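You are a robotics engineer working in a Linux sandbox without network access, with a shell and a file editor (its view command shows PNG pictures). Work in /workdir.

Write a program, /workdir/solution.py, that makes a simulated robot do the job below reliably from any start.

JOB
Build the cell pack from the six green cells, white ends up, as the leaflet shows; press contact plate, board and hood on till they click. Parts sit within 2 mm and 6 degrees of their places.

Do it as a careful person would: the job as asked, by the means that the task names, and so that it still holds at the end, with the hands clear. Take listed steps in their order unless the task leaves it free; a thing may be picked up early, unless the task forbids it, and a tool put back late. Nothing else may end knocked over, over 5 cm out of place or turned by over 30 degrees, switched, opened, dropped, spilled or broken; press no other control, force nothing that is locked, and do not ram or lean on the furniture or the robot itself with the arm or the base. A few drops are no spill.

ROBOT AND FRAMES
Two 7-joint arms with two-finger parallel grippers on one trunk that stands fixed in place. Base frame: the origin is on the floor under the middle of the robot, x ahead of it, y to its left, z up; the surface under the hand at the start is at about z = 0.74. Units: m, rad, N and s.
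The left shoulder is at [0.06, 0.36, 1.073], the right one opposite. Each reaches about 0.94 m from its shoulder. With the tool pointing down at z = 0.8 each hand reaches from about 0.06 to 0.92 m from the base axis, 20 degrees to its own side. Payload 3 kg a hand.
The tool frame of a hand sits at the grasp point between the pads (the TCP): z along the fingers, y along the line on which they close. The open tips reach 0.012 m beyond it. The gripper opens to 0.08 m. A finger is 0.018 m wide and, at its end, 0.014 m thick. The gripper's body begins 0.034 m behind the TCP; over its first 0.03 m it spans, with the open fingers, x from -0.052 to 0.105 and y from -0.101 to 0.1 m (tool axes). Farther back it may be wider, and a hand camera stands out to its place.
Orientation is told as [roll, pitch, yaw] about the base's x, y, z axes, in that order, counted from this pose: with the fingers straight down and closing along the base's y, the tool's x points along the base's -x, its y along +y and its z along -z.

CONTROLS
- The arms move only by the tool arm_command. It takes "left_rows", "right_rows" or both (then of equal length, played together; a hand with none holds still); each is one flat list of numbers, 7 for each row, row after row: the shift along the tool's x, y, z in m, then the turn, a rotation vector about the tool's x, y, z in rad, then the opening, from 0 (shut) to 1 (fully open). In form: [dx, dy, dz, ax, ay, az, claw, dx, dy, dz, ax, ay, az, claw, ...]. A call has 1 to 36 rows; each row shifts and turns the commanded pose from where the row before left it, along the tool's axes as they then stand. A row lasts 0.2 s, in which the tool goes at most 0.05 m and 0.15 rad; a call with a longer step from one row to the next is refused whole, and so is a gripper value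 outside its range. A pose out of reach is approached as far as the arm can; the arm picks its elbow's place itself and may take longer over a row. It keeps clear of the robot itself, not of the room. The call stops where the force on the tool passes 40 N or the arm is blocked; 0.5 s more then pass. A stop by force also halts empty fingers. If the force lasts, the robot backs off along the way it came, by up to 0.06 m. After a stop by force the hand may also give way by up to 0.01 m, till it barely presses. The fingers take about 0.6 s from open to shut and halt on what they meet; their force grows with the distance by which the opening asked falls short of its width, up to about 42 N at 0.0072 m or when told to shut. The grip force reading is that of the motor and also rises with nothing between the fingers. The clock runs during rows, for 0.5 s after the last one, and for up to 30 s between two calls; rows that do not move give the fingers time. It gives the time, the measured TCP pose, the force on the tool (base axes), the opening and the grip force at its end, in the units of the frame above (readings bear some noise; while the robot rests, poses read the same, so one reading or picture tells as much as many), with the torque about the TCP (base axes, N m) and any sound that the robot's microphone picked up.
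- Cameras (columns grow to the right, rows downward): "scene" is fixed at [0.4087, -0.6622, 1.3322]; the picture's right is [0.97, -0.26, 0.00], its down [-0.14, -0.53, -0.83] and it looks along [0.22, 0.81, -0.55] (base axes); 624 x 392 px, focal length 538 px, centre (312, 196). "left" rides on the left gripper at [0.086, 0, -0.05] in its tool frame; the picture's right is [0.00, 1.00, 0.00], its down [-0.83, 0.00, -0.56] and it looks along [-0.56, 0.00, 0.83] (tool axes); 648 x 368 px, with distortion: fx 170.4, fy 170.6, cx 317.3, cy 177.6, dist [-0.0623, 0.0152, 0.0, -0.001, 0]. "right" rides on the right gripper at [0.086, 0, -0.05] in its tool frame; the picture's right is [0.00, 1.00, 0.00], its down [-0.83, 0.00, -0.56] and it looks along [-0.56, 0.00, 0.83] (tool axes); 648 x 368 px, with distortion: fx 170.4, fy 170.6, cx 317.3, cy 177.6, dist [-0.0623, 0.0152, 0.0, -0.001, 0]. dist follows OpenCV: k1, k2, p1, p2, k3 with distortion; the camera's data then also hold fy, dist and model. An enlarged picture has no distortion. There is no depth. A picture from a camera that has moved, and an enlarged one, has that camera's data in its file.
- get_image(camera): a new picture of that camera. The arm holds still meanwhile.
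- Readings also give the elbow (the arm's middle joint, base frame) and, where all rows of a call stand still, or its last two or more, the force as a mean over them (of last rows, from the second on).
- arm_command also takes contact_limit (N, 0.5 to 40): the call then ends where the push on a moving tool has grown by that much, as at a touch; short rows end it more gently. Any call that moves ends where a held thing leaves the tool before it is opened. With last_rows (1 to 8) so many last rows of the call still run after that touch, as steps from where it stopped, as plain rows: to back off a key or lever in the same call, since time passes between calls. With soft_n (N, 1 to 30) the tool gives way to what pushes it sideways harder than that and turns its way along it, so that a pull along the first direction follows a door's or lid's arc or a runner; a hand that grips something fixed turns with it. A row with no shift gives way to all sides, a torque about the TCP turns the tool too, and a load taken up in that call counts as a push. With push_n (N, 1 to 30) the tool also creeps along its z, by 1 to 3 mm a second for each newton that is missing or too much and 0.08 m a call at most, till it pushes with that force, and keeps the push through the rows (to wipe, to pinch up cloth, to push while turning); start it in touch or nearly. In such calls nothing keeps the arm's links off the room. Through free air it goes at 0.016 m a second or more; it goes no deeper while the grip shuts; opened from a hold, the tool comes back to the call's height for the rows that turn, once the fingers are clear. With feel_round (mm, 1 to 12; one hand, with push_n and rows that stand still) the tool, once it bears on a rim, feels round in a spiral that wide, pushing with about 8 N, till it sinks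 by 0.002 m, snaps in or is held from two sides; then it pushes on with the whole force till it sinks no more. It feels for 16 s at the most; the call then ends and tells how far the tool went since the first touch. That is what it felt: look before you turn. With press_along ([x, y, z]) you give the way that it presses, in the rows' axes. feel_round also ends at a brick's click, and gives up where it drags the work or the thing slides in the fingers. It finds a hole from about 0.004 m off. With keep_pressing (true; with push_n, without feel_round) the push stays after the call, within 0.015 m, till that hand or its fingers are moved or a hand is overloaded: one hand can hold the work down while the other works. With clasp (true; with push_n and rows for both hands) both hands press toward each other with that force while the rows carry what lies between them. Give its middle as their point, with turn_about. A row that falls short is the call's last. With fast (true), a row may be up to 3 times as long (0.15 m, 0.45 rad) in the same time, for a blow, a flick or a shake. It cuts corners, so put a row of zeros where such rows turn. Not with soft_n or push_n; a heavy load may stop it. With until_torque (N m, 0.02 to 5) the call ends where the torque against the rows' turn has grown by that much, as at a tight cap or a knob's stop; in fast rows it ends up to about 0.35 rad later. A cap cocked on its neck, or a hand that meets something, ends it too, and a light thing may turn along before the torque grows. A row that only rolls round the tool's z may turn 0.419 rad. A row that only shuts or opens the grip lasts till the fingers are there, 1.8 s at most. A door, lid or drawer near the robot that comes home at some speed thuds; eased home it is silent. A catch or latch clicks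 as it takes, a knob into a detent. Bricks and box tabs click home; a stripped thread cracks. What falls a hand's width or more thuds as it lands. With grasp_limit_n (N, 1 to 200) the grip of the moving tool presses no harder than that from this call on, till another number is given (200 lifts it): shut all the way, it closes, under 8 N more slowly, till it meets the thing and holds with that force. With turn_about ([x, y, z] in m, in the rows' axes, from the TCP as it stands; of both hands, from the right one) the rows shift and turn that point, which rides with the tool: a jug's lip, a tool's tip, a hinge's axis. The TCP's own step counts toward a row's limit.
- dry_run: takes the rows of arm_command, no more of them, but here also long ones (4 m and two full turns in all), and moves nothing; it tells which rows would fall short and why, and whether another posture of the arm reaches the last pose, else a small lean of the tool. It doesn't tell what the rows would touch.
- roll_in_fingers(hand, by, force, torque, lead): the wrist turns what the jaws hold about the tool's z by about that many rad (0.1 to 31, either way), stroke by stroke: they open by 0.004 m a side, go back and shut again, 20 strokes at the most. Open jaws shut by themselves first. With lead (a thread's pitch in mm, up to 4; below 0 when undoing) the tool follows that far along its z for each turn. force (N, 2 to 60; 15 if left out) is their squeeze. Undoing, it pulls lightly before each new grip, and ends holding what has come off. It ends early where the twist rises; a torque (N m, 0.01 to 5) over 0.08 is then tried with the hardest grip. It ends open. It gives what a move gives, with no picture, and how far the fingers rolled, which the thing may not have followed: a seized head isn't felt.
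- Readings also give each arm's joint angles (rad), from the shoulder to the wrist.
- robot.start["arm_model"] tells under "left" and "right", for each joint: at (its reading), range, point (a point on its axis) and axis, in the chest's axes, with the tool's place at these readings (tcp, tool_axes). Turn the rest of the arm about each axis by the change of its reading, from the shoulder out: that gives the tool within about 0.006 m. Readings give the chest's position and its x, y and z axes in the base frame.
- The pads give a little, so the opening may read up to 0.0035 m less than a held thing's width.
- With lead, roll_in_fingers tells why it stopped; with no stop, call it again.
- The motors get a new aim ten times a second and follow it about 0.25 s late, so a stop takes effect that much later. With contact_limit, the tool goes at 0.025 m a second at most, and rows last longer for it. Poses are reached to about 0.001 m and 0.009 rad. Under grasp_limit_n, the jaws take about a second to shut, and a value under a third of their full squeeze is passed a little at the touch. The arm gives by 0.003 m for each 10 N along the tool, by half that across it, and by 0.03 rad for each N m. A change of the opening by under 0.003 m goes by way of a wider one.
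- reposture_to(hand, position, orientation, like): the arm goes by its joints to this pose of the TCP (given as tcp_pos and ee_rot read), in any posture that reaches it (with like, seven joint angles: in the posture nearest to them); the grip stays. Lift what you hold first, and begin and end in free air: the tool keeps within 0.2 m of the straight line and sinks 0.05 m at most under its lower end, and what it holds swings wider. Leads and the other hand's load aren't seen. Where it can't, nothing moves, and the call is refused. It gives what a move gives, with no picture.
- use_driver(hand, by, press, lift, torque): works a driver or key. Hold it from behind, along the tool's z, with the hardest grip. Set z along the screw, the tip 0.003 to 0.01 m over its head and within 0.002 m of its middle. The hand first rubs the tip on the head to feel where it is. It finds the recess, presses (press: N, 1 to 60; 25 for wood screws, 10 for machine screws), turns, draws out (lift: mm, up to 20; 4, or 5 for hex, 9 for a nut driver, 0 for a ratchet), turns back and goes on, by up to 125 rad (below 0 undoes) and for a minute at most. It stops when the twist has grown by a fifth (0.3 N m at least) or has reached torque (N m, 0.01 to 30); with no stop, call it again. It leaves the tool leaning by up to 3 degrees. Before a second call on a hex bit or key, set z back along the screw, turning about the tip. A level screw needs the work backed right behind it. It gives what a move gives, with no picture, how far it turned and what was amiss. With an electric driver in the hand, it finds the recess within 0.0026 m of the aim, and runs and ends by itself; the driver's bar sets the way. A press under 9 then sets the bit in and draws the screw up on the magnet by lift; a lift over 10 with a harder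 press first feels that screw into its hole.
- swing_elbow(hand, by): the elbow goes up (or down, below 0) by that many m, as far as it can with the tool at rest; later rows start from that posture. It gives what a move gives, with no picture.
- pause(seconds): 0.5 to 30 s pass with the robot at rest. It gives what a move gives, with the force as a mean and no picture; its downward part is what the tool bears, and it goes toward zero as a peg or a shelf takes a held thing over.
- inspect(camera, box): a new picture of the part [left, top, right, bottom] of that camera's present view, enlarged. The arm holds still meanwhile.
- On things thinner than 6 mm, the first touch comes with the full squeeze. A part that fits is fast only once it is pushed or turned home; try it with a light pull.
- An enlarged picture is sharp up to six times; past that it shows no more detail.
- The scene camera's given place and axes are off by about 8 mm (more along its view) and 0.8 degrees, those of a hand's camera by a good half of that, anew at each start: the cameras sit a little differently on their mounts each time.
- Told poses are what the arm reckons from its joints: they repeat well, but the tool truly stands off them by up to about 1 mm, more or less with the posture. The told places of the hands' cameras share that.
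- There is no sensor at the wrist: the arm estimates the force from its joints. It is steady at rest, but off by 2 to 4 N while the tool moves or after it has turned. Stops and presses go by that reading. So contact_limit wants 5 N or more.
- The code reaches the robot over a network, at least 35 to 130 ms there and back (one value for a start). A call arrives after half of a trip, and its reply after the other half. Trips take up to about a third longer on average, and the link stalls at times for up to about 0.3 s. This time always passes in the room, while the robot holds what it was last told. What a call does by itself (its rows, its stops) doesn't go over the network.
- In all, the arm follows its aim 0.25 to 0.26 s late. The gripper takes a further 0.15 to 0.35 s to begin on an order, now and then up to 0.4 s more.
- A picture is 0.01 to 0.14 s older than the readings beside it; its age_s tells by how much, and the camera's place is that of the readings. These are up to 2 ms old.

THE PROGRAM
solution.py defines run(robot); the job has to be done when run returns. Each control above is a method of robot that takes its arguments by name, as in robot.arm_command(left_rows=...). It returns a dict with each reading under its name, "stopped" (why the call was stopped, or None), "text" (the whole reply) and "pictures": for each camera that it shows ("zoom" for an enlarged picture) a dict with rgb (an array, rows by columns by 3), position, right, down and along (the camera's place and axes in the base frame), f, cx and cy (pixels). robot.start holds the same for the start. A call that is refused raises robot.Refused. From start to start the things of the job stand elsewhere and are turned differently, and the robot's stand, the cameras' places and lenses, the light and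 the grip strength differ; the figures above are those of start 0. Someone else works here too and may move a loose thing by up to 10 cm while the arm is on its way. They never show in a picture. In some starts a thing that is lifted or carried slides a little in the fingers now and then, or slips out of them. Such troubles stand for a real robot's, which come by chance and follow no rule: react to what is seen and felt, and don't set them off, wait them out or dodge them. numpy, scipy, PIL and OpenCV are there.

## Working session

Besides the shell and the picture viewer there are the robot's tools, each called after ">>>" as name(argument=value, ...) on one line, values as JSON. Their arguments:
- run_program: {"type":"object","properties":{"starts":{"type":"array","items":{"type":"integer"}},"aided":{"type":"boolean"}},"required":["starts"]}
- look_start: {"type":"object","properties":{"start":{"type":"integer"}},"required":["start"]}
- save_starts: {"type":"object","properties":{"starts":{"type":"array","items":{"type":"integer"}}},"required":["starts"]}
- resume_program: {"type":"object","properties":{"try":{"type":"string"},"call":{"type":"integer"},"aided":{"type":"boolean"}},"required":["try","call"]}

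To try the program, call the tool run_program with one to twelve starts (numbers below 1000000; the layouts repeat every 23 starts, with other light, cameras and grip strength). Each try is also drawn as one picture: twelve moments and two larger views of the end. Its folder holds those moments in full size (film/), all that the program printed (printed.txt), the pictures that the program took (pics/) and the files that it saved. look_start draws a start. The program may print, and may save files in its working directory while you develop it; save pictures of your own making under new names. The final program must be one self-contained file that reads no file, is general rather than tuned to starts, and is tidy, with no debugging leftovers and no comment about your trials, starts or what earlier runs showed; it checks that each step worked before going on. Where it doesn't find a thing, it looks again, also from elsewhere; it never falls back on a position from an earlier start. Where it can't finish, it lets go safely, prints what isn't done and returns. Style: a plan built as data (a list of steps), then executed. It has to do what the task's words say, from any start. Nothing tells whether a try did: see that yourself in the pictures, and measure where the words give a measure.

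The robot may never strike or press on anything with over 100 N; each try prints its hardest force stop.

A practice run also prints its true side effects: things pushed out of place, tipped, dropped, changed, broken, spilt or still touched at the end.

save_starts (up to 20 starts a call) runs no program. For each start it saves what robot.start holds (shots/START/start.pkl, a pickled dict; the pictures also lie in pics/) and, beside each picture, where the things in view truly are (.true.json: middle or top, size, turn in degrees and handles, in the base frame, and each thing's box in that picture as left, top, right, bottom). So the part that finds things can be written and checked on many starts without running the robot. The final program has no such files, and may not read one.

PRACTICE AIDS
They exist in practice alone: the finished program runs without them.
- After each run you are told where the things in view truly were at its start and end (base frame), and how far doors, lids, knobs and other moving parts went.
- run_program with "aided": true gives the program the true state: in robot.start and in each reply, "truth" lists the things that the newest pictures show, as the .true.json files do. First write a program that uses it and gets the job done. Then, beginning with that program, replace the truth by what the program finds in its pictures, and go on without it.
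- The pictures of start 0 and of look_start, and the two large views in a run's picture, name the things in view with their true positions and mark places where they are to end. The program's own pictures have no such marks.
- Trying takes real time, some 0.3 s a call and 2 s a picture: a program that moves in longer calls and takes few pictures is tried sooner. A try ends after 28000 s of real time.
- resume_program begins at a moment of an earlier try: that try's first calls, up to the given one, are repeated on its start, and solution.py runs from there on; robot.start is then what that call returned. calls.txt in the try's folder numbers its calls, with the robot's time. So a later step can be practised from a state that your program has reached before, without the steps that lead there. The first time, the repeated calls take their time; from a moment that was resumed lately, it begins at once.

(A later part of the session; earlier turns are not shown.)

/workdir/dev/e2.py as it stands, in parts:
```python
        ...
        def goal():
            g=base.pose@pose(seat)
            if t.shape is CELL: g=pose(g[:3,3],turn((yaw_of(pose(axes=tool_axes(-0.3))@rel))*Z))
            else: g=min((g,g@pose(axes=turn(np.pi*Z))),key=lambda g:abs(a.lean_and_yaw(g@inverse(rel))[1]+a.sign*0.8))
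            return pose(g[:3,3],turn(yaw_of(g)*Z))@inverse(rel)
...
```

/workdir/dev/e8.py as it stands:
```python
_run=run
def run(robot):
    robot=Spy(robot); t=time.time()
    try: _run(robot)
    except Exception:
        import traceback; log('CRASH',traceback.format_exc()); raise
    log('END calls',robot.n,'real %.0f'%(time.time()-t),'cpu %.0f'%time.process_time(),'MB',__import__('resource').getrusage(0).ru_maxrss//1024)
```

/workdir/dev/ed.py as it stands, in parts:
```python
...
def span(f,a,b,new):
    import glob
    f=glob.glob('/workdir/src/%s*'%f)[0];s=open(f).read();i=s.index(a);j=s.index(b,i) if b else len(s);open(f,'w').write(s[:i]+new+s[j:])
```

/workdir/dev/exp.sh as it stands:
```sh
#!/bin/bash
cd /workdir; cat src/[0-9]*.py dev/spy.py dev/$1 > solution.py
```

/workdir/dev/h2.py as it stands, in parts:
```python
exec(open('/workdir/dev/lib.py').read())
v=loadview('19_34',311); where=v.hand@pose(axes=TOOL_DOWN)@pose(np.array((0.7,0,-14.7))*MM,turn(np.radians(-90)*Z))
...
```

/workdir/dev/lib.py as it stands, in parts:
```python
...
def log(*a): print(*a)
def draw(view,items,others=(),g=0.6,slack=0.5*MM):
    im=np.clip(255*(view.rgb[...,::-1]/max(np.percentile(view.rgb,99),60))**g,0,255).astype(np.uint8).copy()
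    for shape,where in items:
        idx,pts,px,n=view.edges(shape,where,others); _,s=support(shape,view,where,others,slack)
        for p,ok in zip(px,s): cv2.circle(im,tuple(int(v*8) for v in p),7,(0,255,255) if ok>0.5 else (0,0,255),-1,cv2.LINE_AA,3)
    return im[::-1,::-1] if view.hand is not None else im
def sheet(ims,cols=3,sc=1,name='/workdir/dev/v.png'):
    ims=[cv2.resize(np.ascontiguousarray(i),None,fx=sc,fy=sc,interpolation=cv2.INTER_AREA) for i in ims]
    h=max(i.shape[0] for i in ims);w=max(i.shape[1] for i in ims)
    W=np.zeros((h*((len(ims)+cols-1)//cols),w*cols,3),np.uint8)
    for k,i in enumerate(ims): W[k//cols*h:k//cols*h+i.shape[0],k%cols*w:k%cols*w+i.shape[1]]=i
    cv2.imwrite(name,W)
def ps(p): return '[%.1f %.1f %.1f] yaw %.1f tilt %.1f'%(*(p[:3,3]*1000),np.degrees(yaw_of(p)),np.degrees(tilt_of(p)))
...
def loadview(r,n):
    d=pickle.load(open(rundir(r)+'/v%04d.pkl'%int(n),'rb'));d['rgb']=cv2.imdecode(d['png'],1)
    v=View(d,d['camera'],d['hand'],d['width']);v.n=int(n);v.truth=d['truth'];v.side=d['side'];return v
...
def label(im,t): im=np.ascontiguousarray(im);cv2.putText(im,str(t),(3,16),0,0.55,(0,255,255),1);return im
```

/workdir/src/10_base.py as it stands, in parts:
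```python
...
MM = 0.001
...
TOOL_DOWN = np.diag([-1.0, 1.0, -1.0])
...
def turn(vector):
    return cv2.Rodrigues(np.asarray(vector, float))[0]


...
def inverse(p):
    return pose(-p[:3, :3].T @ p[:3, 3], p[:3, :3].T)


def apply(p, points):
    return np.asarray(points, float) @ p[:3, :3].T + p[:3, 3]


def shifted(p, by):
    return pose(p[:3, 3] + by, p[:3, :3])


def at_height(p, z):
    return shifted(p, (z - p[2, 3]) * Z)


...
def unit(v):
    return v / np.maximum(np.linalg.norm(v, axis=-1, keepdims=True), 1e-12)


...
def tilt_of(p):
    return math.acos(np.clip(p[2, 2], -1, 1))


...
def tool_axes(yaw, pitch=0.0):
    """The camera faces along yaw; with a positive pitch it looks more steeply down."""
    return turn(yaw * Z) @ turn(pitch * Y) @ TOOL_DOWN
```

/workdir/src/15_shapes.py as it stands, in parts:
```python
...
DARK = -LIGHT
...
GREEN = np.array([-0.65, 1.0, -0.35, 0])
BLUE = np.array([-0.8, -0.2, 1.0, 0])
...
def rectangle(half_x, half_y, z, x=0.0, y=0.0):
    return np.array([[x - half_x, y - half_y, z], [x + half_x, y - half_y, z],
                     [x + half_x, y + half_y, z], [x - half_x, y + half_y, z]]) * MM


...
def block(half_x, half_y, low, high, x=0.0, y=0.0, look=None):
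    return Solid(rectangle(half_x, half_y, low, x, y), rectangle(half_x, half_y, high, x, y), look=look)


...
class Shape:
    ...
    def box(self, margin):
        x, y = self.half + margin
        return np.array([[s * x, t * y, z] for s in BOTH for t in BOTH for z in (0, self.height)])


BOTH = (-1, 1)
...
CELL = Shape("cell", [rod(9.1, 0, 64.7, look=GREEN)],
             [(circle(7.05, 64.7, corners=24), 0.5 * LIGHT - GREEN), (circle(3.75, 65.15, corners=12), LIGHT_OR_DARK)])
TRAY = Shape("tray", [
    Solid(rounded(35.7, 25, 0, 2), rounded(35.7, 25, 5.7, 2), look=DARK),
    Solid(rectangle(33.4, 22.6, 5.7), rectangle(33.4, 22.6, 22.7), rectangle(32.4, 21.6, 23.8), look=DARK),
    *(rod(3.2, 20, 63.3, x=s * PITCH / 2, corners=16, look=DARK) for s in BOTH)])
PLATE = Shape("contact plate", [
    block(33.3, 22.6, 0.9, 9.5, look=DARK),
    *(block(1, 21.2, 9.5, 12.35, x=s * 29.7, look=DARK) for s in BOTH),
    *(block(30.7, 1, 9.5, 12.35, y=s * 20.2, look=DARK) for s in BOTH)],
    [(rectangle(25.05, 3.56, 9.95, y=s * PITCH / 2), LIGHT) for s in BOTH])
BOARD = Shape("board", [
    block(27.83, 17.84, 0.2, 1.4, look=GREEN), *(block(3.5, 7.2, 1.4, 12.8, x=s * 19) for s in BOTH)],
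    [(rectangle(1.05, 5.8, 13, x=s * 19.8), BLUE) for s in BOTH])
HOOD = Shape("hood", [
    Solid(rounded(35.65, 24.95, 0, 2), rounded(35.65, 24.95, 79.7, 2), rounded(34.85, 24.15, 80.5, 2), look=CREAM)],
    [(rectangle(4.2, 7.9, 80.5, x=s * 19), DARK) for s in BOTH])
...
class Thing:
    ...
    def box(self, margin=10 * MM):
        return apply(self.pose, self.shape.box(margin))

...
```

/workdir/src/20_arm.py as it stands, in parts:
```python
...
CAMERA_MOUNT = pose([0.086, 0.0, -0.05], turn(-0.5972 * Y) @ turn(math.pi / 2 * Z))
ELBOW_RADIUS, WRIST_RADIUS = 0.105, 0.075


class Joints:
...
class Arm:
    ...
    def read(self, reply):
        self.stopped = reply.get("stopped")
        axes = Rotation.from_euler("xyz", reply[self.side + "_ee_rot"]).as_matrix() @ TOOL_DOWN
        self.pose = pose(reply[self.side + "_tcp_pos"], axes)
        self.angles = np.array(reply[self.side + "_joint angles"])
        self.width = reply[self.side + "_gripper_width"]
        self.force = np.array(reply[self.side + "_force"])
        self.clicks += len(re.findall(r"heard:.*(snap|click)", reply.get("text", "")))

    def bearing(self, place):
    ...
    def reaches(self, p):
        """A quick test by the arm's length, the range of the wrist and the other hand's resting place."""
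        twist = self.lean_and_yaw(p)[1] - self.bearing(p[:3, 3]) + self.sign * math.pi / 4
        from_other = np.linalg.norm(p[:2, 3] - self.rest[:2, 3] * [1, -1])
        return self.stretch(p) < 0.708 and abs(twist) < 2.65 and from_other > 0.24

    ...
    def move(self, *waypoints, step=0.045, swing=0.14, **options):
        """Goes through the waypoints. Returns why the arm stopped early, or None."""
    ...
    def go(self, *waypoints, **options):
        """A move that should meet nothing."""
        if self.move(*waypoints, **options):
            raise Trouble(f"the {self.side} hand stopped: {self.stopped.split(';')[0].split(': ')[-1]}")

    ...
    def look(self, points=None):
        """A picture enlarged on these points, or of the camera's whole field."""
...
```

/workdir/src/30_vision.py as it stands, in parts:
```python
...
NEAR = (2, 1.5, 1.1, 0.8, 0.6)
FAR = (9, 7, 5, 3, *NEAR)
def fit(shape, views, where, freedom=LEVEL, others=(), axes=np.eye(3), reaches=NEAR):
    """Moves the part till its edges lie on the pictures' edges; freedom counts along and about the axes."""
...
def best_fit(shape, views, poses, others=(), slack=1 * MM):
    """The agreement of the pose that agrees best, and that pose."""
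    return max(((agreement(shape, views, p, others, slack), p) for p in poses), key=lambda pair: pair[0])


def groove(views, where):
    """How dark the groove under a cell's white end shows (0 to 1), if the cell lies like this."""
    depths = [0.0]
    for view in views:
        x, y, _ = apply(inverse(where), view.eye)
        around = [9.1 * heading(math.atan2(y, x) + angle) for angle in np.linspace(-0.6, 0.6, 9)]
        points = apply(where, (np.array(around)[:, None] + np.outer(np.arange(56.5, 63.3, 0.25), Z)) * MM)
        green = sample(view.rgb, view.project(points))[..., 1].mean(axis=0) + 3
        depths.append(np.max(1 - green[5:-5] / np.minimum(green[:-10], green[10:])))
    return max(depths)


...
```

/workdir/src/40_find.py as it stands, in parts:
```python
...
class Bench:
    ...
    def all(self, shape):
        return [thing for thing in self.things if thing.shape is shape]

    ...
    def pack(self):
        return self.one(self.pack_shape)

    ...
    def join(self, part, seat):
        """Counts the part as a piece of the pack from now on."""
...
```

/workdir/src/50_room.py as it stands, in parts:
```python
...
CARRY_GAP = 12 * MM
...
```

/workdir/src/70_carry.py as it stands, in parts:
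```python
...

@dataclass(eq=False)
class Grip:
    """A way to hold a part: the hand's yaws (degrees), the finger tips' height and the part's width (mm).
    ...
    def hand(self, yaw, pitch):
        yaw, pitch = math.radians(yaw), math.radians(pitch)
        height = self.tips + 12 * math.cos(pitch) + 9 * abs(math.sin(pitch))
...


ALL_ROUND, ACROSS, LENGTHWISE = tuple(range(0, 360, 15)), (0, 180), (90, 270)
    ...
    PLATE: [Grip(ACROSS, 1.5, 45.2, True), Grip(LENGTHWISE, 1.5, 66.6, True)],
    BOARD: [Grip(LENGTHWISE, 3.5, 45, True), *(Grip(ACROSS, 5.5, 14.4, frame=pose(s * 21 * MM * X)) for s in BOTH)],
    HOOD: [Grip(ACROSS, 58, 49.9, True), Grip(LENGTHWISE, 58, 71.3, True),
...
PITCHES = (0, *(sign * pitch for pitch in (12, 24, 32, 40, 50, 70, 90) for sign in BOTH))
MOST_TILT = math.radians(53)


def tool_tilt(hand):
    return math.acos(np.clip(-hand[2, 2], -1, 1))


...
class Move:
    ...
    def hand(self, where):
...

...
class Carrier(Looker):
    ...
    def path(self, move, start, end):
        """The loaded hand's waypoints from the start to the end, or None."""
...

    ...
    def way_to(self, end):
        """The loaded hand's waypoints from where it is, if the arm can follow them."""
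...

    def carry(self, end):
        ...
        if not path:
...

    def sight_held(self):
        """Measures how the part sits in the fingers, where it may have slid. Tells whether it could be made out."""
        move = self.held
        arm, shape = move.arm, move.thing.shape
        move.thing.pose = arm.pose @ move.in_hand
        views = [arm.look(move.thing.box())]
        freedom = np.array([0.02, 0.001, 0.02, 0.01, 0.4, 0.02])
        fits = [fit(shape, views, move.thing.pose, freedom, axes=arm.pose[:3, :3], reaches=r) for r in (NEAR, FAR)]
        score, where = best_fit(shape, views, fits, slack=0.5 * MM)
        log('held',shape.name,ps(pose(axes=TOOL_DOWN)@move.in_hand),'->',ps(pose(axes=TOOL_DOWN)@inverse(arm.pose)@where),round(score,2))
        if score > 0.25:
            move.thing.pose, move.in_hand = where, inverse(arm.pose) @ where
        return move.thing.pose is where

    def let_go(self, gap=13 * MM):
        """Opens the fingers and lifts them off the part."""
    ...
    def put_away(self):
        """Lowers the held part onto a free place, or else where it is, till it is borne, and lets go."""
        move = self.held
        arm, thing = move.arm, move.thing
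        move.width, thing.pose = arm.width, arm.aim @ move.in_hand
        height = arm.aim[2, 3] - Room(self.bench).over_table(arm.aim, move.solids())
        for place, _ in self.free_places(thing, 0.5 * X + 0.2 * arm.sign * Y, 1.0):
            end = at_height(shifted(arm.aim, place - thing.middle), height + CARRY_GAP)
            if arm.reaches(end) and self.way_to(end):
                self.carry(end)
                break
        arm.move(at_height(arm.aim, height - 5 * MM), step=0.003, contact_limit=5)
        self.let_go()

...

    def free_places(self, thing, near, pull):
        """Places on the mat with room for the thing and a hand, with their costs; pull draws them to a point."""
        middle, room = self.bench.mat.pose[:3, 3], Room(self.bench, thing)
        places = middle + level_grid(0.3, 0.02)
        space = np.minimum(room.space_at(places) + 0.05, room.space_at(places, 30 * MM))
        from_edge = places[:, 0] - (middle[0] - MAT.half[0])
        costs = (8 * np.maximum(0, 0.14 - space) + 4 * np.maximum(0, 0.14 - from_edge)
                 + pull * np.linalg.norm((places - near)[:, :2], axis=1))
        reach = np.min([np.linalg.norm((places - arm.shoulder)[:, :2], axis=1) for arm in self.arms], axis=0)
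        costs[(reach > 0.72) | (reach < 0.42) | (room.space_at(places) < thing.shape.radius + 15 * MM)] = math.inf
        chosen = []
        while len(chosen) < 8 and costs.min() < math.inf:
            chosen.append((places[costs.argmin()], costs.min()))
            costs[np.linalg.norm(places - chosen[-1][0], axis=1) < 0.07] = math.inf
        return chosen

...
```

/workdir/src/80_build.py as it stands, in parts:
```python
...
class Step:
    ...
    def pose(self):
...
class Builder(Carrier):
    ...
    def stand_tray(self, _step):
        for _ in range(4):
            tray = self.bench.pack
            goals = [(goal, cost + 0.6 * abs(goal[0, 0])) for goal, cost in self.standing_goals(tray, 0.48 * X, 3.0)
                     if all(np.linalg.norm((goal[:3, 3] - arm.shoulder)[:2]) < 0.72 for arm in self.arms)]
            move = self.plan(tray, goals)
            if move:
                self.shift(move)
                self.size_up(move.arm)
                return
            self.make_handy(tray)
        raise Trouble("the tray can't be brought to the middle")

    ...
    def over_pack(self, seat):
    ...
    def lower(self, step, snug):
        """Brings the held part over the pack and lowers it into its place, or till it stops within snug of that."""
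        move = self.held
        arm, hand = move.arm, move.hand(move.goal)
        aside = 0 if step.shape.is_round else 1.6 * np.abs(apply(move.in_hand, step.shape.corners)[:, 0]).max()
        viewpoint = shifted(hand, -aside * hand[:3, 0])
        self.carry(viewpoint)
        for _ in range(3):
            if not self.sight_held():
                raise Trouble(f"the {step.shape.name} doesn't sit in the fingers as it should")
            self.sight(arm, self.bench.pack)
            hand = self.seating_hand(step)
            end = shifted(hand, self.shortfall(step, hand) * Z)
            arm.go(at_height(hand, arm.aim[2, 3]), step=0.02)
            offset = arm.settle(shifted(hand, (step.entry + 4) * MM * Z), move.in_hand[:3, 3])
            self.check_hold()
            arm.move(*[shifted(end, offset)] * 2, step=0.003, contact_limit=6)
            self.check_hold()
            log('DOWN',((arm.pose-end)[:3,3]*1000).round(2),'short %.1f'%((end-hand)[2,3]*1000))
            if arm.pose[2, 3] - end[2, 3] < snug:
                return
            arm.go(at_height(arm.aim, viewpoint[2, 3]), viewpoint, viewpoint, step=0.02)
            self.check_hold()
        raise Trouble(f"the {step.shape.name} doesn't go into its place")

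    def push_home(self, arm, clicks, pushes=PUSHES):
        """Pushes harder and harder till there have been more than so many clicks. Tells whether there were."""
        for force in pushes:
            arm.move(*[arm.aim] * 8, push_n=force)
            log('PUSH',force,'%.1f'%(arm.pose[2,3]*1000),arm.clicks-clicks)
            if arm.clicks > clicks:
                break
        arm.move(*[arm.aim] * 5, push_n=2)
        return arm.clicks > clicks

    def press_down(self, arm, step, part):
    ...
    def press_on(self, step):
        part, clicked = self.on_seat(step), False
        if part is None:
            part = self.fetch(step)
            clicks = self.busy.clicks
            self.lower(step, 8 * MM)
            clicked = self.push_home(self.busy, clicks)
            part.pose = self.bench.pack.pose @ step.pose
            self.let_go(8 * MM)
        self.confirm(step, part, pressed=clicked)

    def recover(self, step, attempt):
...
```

View /workdir/dev/v.png

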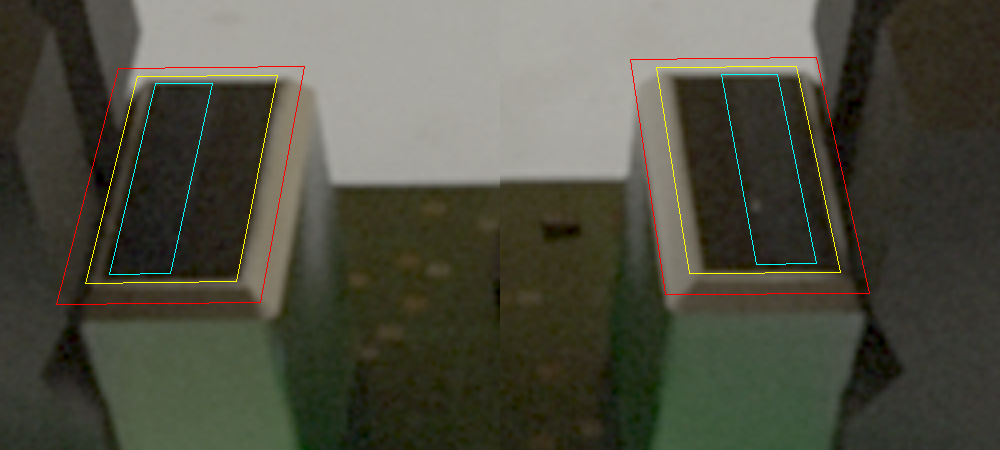

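```bash
cd /workdir && cat > /tmp/e.py <<'E'
import sys; sys.path.insert(0,'/workdir/dev'); from ed import *
sub('15','''    block(27.83, 17.84, 0.2, 1.4, look=GREEN), *(block(3.5, 7.2, 1.4, 12.8, x=s * 19) for s in BOTH)],
    [(rectangle(1.05, 5.8, 13, x=s * 19.8), BLUE) for s in BOTH])''','''    block(27.83, 17.84, 0.2, 1.4, look=GREEN + 0.15 * DARK), *(block(3.5, 7.2, 1.4, 12.8, x=s * 19) for s in BOTH)],
    [*((rectangle(1.05, 5.8, 13, x=s * 19.8), BLUE) for s in BOTH),
     *((rectangle(2.5, 6.1, 13, x=s * 19), DARK) for s in BOTH)])''')
sub('30','''def groove(''','''def fit_held(shape, view, where):
    """Fits a part between the fingers, where it may have slid down and swung. Gives the agreement and its pose."""
    axes, freedom = view.hand[:3, :3], np.array([0.02, 0.001, 0.02, 0.01, 0.4, 0.02])
    starts = [(where, NEAR)] + [(shifted(where, -slide * MM * way_out(view.hand)), FAR[2:]) for slide in range(0, 25, 4)]
    fits = [fit(shape, [view], start, freedom, axes=axes, reaches=reaches) for start, reaches in starts]
    return best_fit(shape, [view], fits, slack=0.5 * MM)


def groove(''')
span('70','def tool_tilt','@dataclass(eq=False)\nclass Move','')
sub('10','''@ turn(pitch * Y) @ TOOL_DOWN
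''','''@ turn(pitch * Y) @ TOOL_DOWN


def tool_tilt(hand):
    return math.acos(np.clip(-hand[2, 2], -1, 1))


def way_out(hand):
    """Upward, as nearly as the flats of the fingers allow."""
    return unit(Z - hand[2, 1] * hand[:3, 1])
''')
E
python /tmp/e.py; cat > dev/h3.py <<'E'
# replay all held fits
exec(open('/workdir/dev/lib.py').read())
NM={'cell':CELL,'tray':TRAY,'contact plate':PLATE,'board':BOARD,'hood':HOOD}
ims=[];stat={}
for f in sorted(glob.glob('/workdir/runs/%s_start*/log.txt'%sys.argv[1])):
    r=f.split('/')[-2].replace('start',''); L=open(f).read().split('\n'); k=0
    for i,l in enumerate(L):
        m=re.match(r'held ([a-z ]+) \[(.*?)\] yaw (\S+) tilt (\S+) -> (.*)',l)
        if not m or float(m[4])>2: continue
        k+=m[1]=='hood'
        if m[1]=='hood' and k>2: continue
        n=int(re.match(r'  #(\d+)',L[i-1])[1]); v=loadview(r,n); sh=NM[m[1]]
        p=np.array(m[2].split(),float)*MM
        where=v.hand@pose(axes=TOOL_DOWN)@pose(p,turn(np.radians(float(m[3]))*Z))
        s,w=fit_held(sh,v,where); rel=pose(axes=TOOL_DOWN)@inverse(v.hand)@w
        stat.setdefault(m[1],[]).append(s)
        if np.abs(rel[:3,3]-p).max()>2*MM or tilt_of(rel)>0.03 or s<0.55:
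            print(r,n,m[1],m[2],'| old',m[5],'| new',ps(rel),round(s,2)); ims.append(label(draw(v,[(sh,w)]),'%s:%d'%(r,n)))
for k,s in stat.items(): print(k,len(s),np.percentile(s,[0,5,25,50,100]).round(2))
sheet(ims[:16],4,0.7)
E
python dev/h3.py '01[689]'
```

```text
016_2 56 tray -0.3 -0.0 -47.4 | old [-5.9 0.7 -47.0] yaw 89.9 tilt 4.9 0.65 | new [-4.2 0.5 -49.2] yaw 89.9 tilt 3.4 0.7
016_3 56 tray 0.2 0.2 -47.3 | old [-5.8 0.2 -47.1] yaw 89.7 tilt 5.5 0.64 | new [-4.3 -0.1 -49.1] yaw 89.6 tilt 4.1 0.65
016_7 384 board 0.2 -0.0 -16.2 | old [-2.4 0.4 -14.6] yaw 89.3 tilt 2.0 0.85 | new [-2.4 0.4 -14.6] yaw 89.4 tilt 1.9 0.91
016_7 432 contact plate -0.2 0.0 -15.0 | old [-0.1 0.4 -19.0] yaw 179.8 tilt 0.5 0.97 | new [-0.1 0.3 -19.0] yaw 179.7 tilt 0.4 0.97
018_11 68 tray -0.3 0.0 -47.3 | old [-0.6 0.1 -47.5] yaw 90.5 tilt 0.2 0.66 | new [-4.5 -0.1 -49.1] yaw 90.0 tilt 3.2 0.69
018_12 68 tray -0.5 -0.1 -47.9 | old [-0.7 0.1 -47.3] yaw 90.2 tilt 0.1 0.66 | new [-5.4 0.2 -48.7] yaw 89.8 tilt 4.1 0.67
018_13 255 cell 0.2 -0.0 -65.9 | old [1.4 0.4 -66.0] yaw 0.1 tilt 0.8 0.44 | new [1.4 0.4 -66.0] yaw 0.1 tilt 0.8 0.44
018_21 214 cell 0.1 0.1 -65.5 | old [0.9 0.3 -65.1] yaw -0.2 tilt 0.6 0.55 | new [1.0 0.3 -65.3] yaw -0.2 tilt 0.4 0.55
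018_5 195 cell 0.2 0.4 -65.5 | old [-0.0 0.4 -65.6] yaw 0.1 tilt 0.6 0.53 | new [-0.0 0.4 -65.6] yaw 0.1 tilt 0.6 0.53
018_8 210 cell -0.0 0.1 -66.1 | old [-2.1 0.2 -68.1] yaw -0.0 tilt 4.7 0.42 | new [-0.9 0.2 -69.4] yaw -0.0 tilt 1.4 0.59
019_27 56 tray -0.0 -0.1 -47.8 | old [0.6 0.0 -48.2] yaw 90.3 tilt 0.3 0.61 | new [-3.8 0.1 -50.1] yaw 90.1 tilt 4.3 0.7
019_29 57 tray 0.9 0.1 -47.6 | old [-6.1 -0.1 -47.2] yaw 89.5 tilt 6.9 0.63 | new [-4.2 0.1 -49.5] yaw 89.7 tilt 5.2 0.65
019_34 55 tray 1.1 -0.1 -48.2 | old [0.7 0.1 -48.0] yaw 90.5 tilt 0.3 0.64 | new [-4.3 0.1 -49.8] yaw 89.9 tilt 5.0 0.65
019_34 338 hood 0.1 -0.1 -69.7 | old [-6.2 -0.2 -68.5] yaw 0.6 tilt 2.7 0.35 | new [-4.9 -0.7 -81.3] yaw 0.1 tilt 0.2 0.96
019_38 163 cell -0.5 0.0 -66.0 | old [-0.7 -0.2 -66.4] yaw 0.0 tilt 1.7 0.7 | new [-0.7 -0.2 -66.5] yaw 0.0 tilt 1.9 0.71
019_39 69 tray -0.2 0.0 -47.7 | old [-0.3 0.0 -47.4] yaw -89.6 tilt 0.2 0.67 | new [-4.8 0.1 -49.0] yaw -90.1 tilt 4.2 0.68
cell 157 [0.44 0.59 0.67 0.73 0.95]
contact plate 18 [0.87 0.89 0.95 0.96 0.99]
board 19 [0.75 0.75 0.78 0.81 1.  ]
hood 22 [0.88 0.91 0.94 0.95 1.  ]
tray 19 [0.65 0.65 0.67 0.7  0.84]
```

View /workdir/dev/v.png

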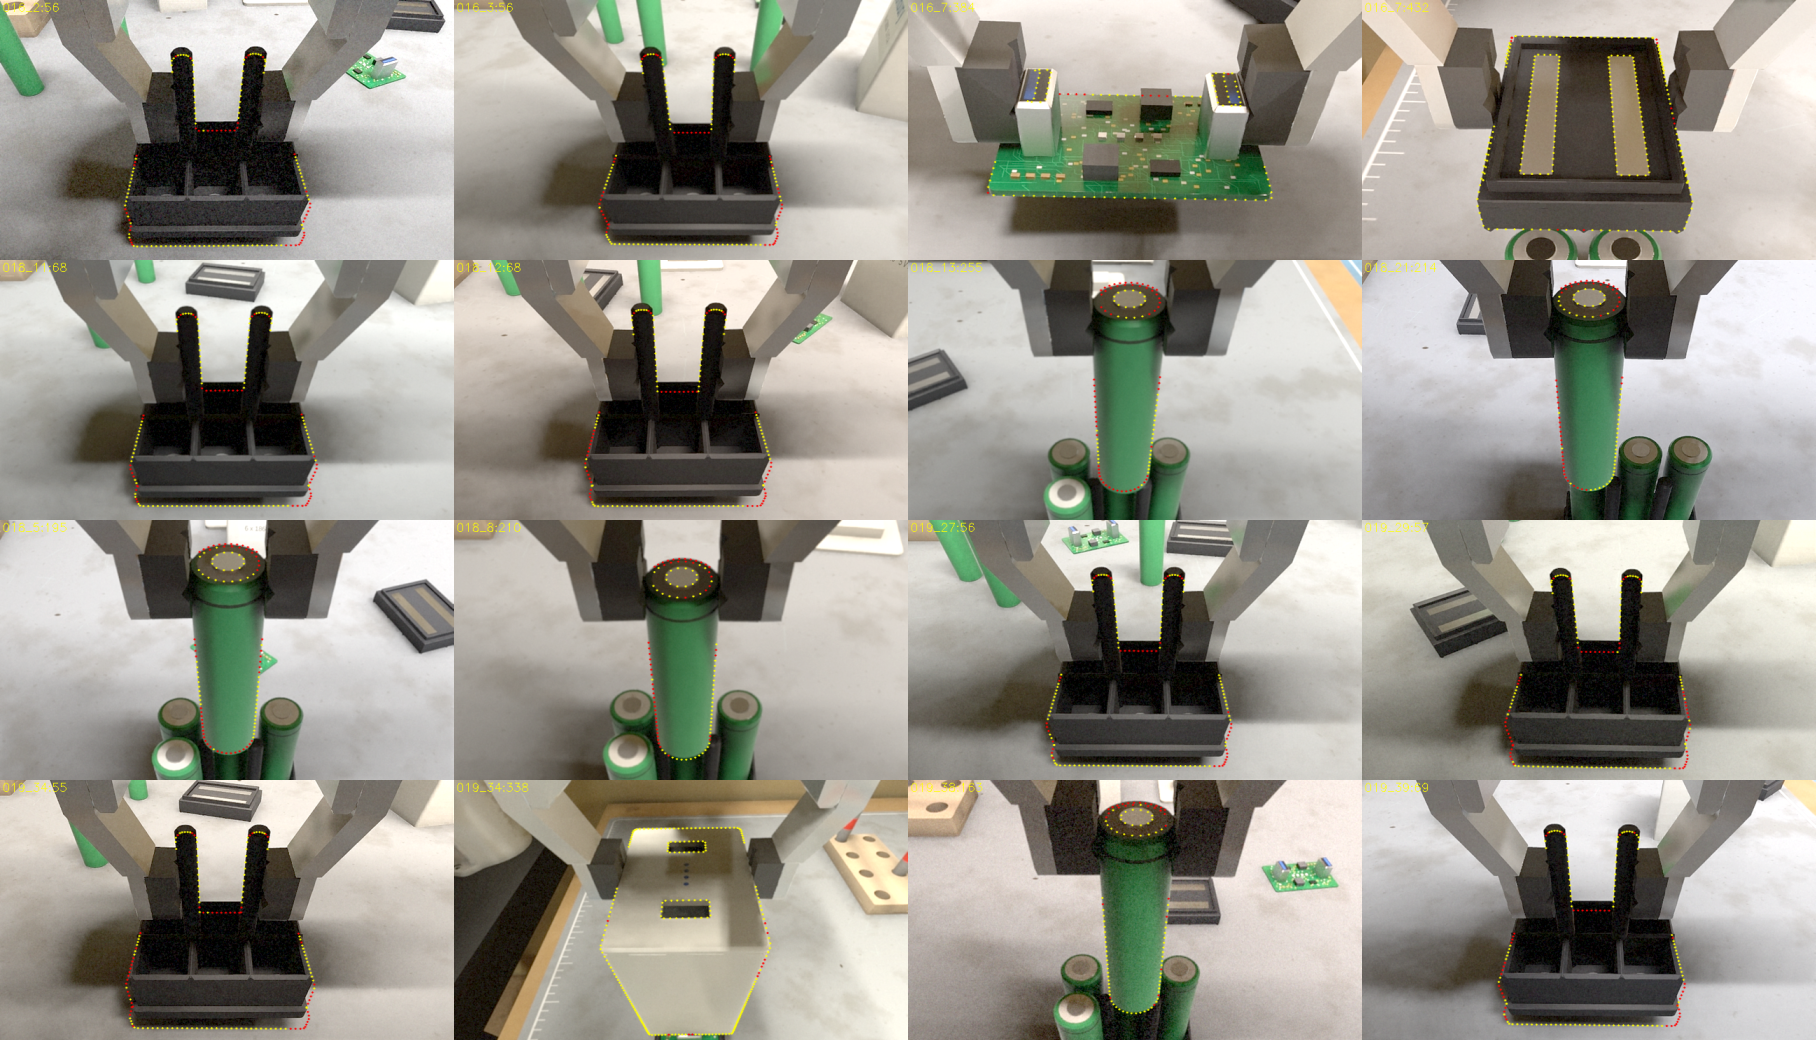

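```bash
cd /workdir && cat > /tmp/e.py <<'E'
import sys; sys.path.insert(0,'/workdir/dev'); from ed import *
span('30','def fit_held','def groove(','''def fit_held(shape, view, where):
    """The agreement and pose of a part between the fingers. It counts as having slid if that fits clearly better."""
    def best_from(starts, reaches):
        fits = [fit(shape, [view], p, BETWEEN_PADS, axes=view.hand[:3, :3], reaches=reaches) for p in starts]
        return best_fit(shape, [view], fits, slack=0.5 * MM)

    up = way_out(view.hand)
    slides = [aside * np.cross(up, view.hand[:3, 1]) - down * up for aside in (-6, 0, 6) for down in range(0, 21, 4)]
    still, slid = best_from([where], NEAR), best_from([shifted(where, slide * MM) for slide in slides], (4, 3, *NEAR))
    return slid if slid[0] > still[0] + 0.12 else still


''')
sub('30','''SWAY = ''','''BETWEEN_PADS = np.array([0.02, 0.001, 0.02, 0.01, 0.4, 0.02])
SWAY = ''')
span('70','''        views = [arm.look(move.thing.box())]
        freedom''',"        log('held'",'''        score, where = fit_held(shape, arm.look(move.thing.box(15 * MM)), move.thing.pose)
''')
sub('70','if score > 0.25:','if score > 0.38:')
sub('70','Grip(LENGTHWISE, 3.5, 45, True)','Grip(LENGTHWISE, 5, 45, True)')
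sub('20','''        self.clicks += len(re.findall(r"heard:.*(snap|click)", reply.get("text", "")))
''','''        heard = " ".join(re.findall(r"heard:(.*)", reply.get("text", "")))
        self.clicks += len(re.findall(r"snap|click", heard)) - heard.count("pop")
''')
E
python /tmp/e.py; python dev/h3.py '01[689]'; grep -h -B3 -A3 'held board \[16.6' runs/019_start34/log.txt | cut -c1-200; python - <<'E'
exec(open('/workdir/dev/lib.py').read())
print(HOOD.box(0.01))
E
```

```text
016_2 56 tray -0.3 -0.0 -47.4 | old [-5.9 0.7 -47.0] yaw 89.9 tilt 4.9 0.65 | new [6.9 0.5 -46.6] yaw 89.8 tilt 7.7 0.8
016_3 56 tray 0.2 0.2 -47.3 | old [-5.8 0.2 -47.1] yaw 89.7 tilt 5.5 0.64 | new [7.7 -0.1 -46.9] yaw 89.6 tilt 7.5 0.76
016_7 384 board 0.2 -0.0 -16.2 | old [-2.4 0.4 -14.6] yaw 89.3 tilt 2.0 0.85 | new [-2.4 0.4 -14.6] yaw 89.4 tilt 1.9 0.91
016_7 432 contact plate -0.2 0.0 -15.0 | old [-0.1 0.4 -19.0] yaw 179.8 tilt 0.5 0.97 | new [-0.1 0.3 -19.0] yaw 179.7 tilt 0.4 0.97
018_13 255 cell 0.2 -0.0 -65.9 | old [1.4 0.4 -66.0] yaw 0.1 tilt 0.8 0.44 | new [1.4 0.4 -66.0] yaw 0.1 tilt 0.8 0.44
018_21 214 cell 0.1 0.1 -65.5 | old [0.9 0.3 -65.1] yaw -0.2 tilt 0.6 0.55 | new [1.0 0.3 -65.3] yaw -0.2 tilt 0.4 0.55
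018_21 240 cell 0.4 -0.1 -64.8 | old [0.7 -1.0 -64.2] yaw 15.1 tilt 1.2 0.57 | new [0.4 -0.9 -63.7] yaw 15.1 tilt 1.8 0.55
018_5 195 cell 0.2 0.4 -65.5 | old [-0.0 0.4 -65.6] yaw 0.1 tilt 0.6 0.53 | new [-0.0 0.4 -65.6] yaw 0.1 tilt 0.6 0.53
018_5 204 cell -0.0 0.4 -65.6 | old [-0.1 0.4 -65.5] yaw 0.1 tilt 0.7 0.52 | new [-0.1 0.4 -65.5] yaw 0.1 tilt 0.7 0.52
018_8 210 cell -0.0 0.1 -66.1 | old [-2.1 0.2 -68.1] yaw -0.0 tilt 4.7 0.42 | new [-0.9 0.2 -69.5] yaw -0.0 tilt 1.5 0.6
019_27 56 tray -0.0 -0.1 -47.8 | old [0.6 0.0 -48.2] yaw 90.3 tilt 0.3 0.61 | new [8.3 0.1 -47.5] yaw 90.0 tilt 7.5 0.75
019_29 57 tray 0.9 0.1 -47.6 | old [-6.1 -0.1 -47.2] yaw 89.5 tilt 6.9 0.63 | new [8.8 -0.0 -46.8] yaw 89.5 tilt 8.0 0.74
019_34 338 hood 0.1 -0.1 -69.7 | old [-6.2 -0.2 -68.5] yaw 0.6 tilt 2.7 0.35 | new [-4.9 -0.7 -81.3] yaw 0.1 tilt 0.2 0.96
019_38 163 cell -0.5 0.0 -66.0 | old [-0.7 -0.2 -66.4] yaw 0.0 tilt 1.7 0.7 | new [-0.7 -0.2 -66.5] yaw 0.0 tilt 1.9 0.71
cell 157 [0.44 0.59 0.66 0.73 0.95]
contact plate 18 [0.87 0.89 0.95 0.96 0.99]
board 19 [0.75 0.75 0.78 0.81 1.  ]
hood 22 [0.88 0.9  0.94 0.95 1.  ]
tray 19 [0.64 0.65 0.67 0.75 0.84]
  #269 379.3 r n1 [ 765.1 -129.1  771.2] [0.004, 0.059, 0.005] E [ 365 -281 1158] F [1.0, 1.0, 2.4] w 0.0135 43.1  
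  #270 383.1 r n14 [605.9 -60.7 771.1] [0.0, -0.211, 0.005] E [ 289 -237 1270] F [3.0, 0.0, 1.2] w 0.0135 43.0  
  #271 look f=873
held board [16.6 0.0 -23.0] yaw -0.2 tilt 12.0 -> [28.2 0.0 -30.8] yaw -0.2 tilt 5.8 0.47
  #272 384.0 r n1 [595.9 -61.3 773.9] [-0.002, -0.103, 0.005] E [ 294 -251 1274] F [1.8, 0.2, 2.7] w 0.0135 43.2  
  #273 386.0 r n7 [595.5 -61.2 763.1] [-0.002, -0.106, 0.005] E [ 297 -248 1267] F [-1.9, -2.3, 1.8] w 0.0135 43.0 {'contact_limit': 5} 
  #274 387.4 r n1 [595.5 -61.3 761.6] [0.002, -0.099, 0.005] E [ 299 -249 1266] F [0.3, -1.7, 0.1] w 0.0265 0.0  
[[-0.0456 -0.0349  0.    ]
 [-0.0456 -0.0349  0.0805]
 [-0.0456  0.0349  0.    ]
 [-0.0456  0.0349  0.0805]
 [ 0.0456 -0.0349  0.    ]
 [ 0.0456 -0.0349  0.0805]
 [ 0.0456  0.0349  0.    ]
 [ 0.0456  0.0349  0.0805]]
```

```bash
cd /workdir && cat > /tmp/e.py <<'E'
import sys; sys.path.insert(0,'/workdir/dev'); from ed import *
sub('30','slid[0] > still[0] + 0.12','slid[0] > 1.3 * still[0]')
# beside the pack, then rise before going over it
sub('80','''        aside = 0 if step.shape.is_round else 1.6 * np.abs(apply(move.in_hand, step.shape.corners)[:, 0]).max()
        viewpoint = shifted(hand, -aside * hand[:3, 0])
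        self.carry(viewpoint)
''','''        span = 0 if step.shape.is_round else np.ptp(apply(move.in_hand, step.shape.corners)[:, 0])
        viewpoints = (shifted(hand, -share * span * hand[:3, 0]) for share in (1, 0.75, 0.5))
        viewpoint = next((p for p in viewpoints if arm.reaches(p) and self.way_to(p)), hand)
        self.carry(viewpoint)
''')
sub('80','''            arm.go(at_height(hand, arm.aim[2, 3]), step=0.02)
''','''            height = max(arm.aim[2, 3], move.hand(self.over_pack(hand @ move.in_hand))[2, 3])
            arm.go(at_height(arm.aim, height), at_height(hand, height), step=0.02)
''')
sub('80','''            arm.go(at_height(arm.aim, viewpoint[2, 3]), viewpoint, viewpoint, step=0.02)
''','''            arm.go(at_height(arm.aim, height), *[at_height(viewpoint, height)] * 2, step=0.02)
''')
sub('80','''        """Pushes harder and harder till there have been more than so many clicks. Tells whether there were."""''','''        """Pushes harder and harder till there have been more than so many clicks."""''')
sub('80','''push_n=2)
        return arm.clicks > clicks
''','''push_n=2)
''')
sub('80','''            clicked = self.push_home(self.busy, clicks)
            part.pose = self.bench.pack.pose @ step.pose
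            self.let_go(8 * MM)
''','''            self.push_home(self.busy, clicks)
            part.pose = self.bench.pack.pose @ step.pose
            self.let_go(8 * MM)
            clicked = self.busy.clicks > clicks
''')
sub('80','''                     if all(np.linalg.norm((goal[:3, 3] - arm.shoulder)[:2]) < 0.72 for arm in self.arms)]''','''                     if self.is_shared(goal[:3, 3], 45 * MM)]''')
sub('70','''    def free_places(''','''    def is_shared(self, places, margin=10 * MM):
        """Which of the places both hands can work at."""
        shared = [(np.linalg.norm((places - arm.shoulder)[..., :2], axis=-1) < 0.72)
                  & (np.linalg.norm((places - arm.rest[:3, 3])[..., :2], axis=-1) > HANDS_APART + margin)
                  for arm in self.arms]
        return np.all(shared, axis=0)

    def free_places(''')
sub('70','''                 + pull * np.linalg.norm((places - near)[:, :2], axis=1))''','''                 + pull * np.linalg.norm((places - near)[:, :2], axis=1) + 0.3 * ~self.is_shared(places))''')
sub('20','from_other > 0.24','from_other > HANDS_APART')
sub('20','''ELBOW_RADIUS, WRIST_RADIUS = 0.105, 0.075
''','''ELBOW_RADIUS, WRIST_RADIUS = 0.105, 0.075
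HANDS_APART = 0.24
''')
E
python /tmp/e.py; cat dev/lay.py; ls shots | tr '\n' ' '
```

```text
import json,glob,pickle,sys
def things(s):
    out={}
    for c in ('scene','left','right'):
        for t in json.load(open(f'/workdir/shots/{s}/pics/000_{c}.true.json'))['things']:
            out[(t['name'],tuple(t['centre']))]=t
    return list(out.values())
if __name__=='__main__':
  for s in range(23):
    d=pickle.load(open(f'shots/{s}/start.pkl','rb'))
    print('==',s,d['left_tcp_pos'],d['right_tcp_pos'],d['chest position'],d['pictures']['scene']['position'],d['pictures']['scene']['f'],d['pictures']['left']['f'])
    for t in sorted(things(s),key=lambda t:t['name']):
        print('   ',t['name'],t['centre'],t['yaw'],t['tilt'],t['size'] if s==1 else '',{k:v for k,v in t.items() if k not in('name','centre','yaw','tilt','size','box','foot_top_z')} or '')
0 1 10 11 12 13 14 15 16 17 18 19 2 20 21 22 3 4 5 6 7 8 9 
```

```bash
cd /workdir && cat > /tmp/e.py <<'E'
import sys; sys.path.insert(0,'/workdir/dev'); from ed import *
sub('70','''        for place, _ in self.free_places(thing, 0.5 * X + 0.2 * arm.sign * Y, 1.0):
            end = at_height(shifted(arm.aim, place - thing.middle), height + CARRY_GAP)
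''','''        move.in_hand = inverse(arm.aim) @ shifted(thing.pose, -MOST_SLIDE * Z)
        for place, _ in self.free_places(thing, 0.5 * X + 0.2 * arm.sign * Y, 1.0):
            end = at_height(shifted(arm.aim, place - thing.middle), height + MOST_SLIDE + CARRY_GAP)
''')
sub('70','''MOST_TILT = math.radians(53)
''','''MOST_TILT = math.radians(53)
MOST_SLIDE = 18 * MM
''')
E
python /tmp/e.py; timeout 500 python dev/plansim.py stand 46; bash dev/exp.sh e8.py; df -h /workdir | tail -1; du -sh runs
```

```text
stand {0: 46} 0.7 s each
/dev/vda        252G  3.8G   78G   5% /
2.4G	runs
```

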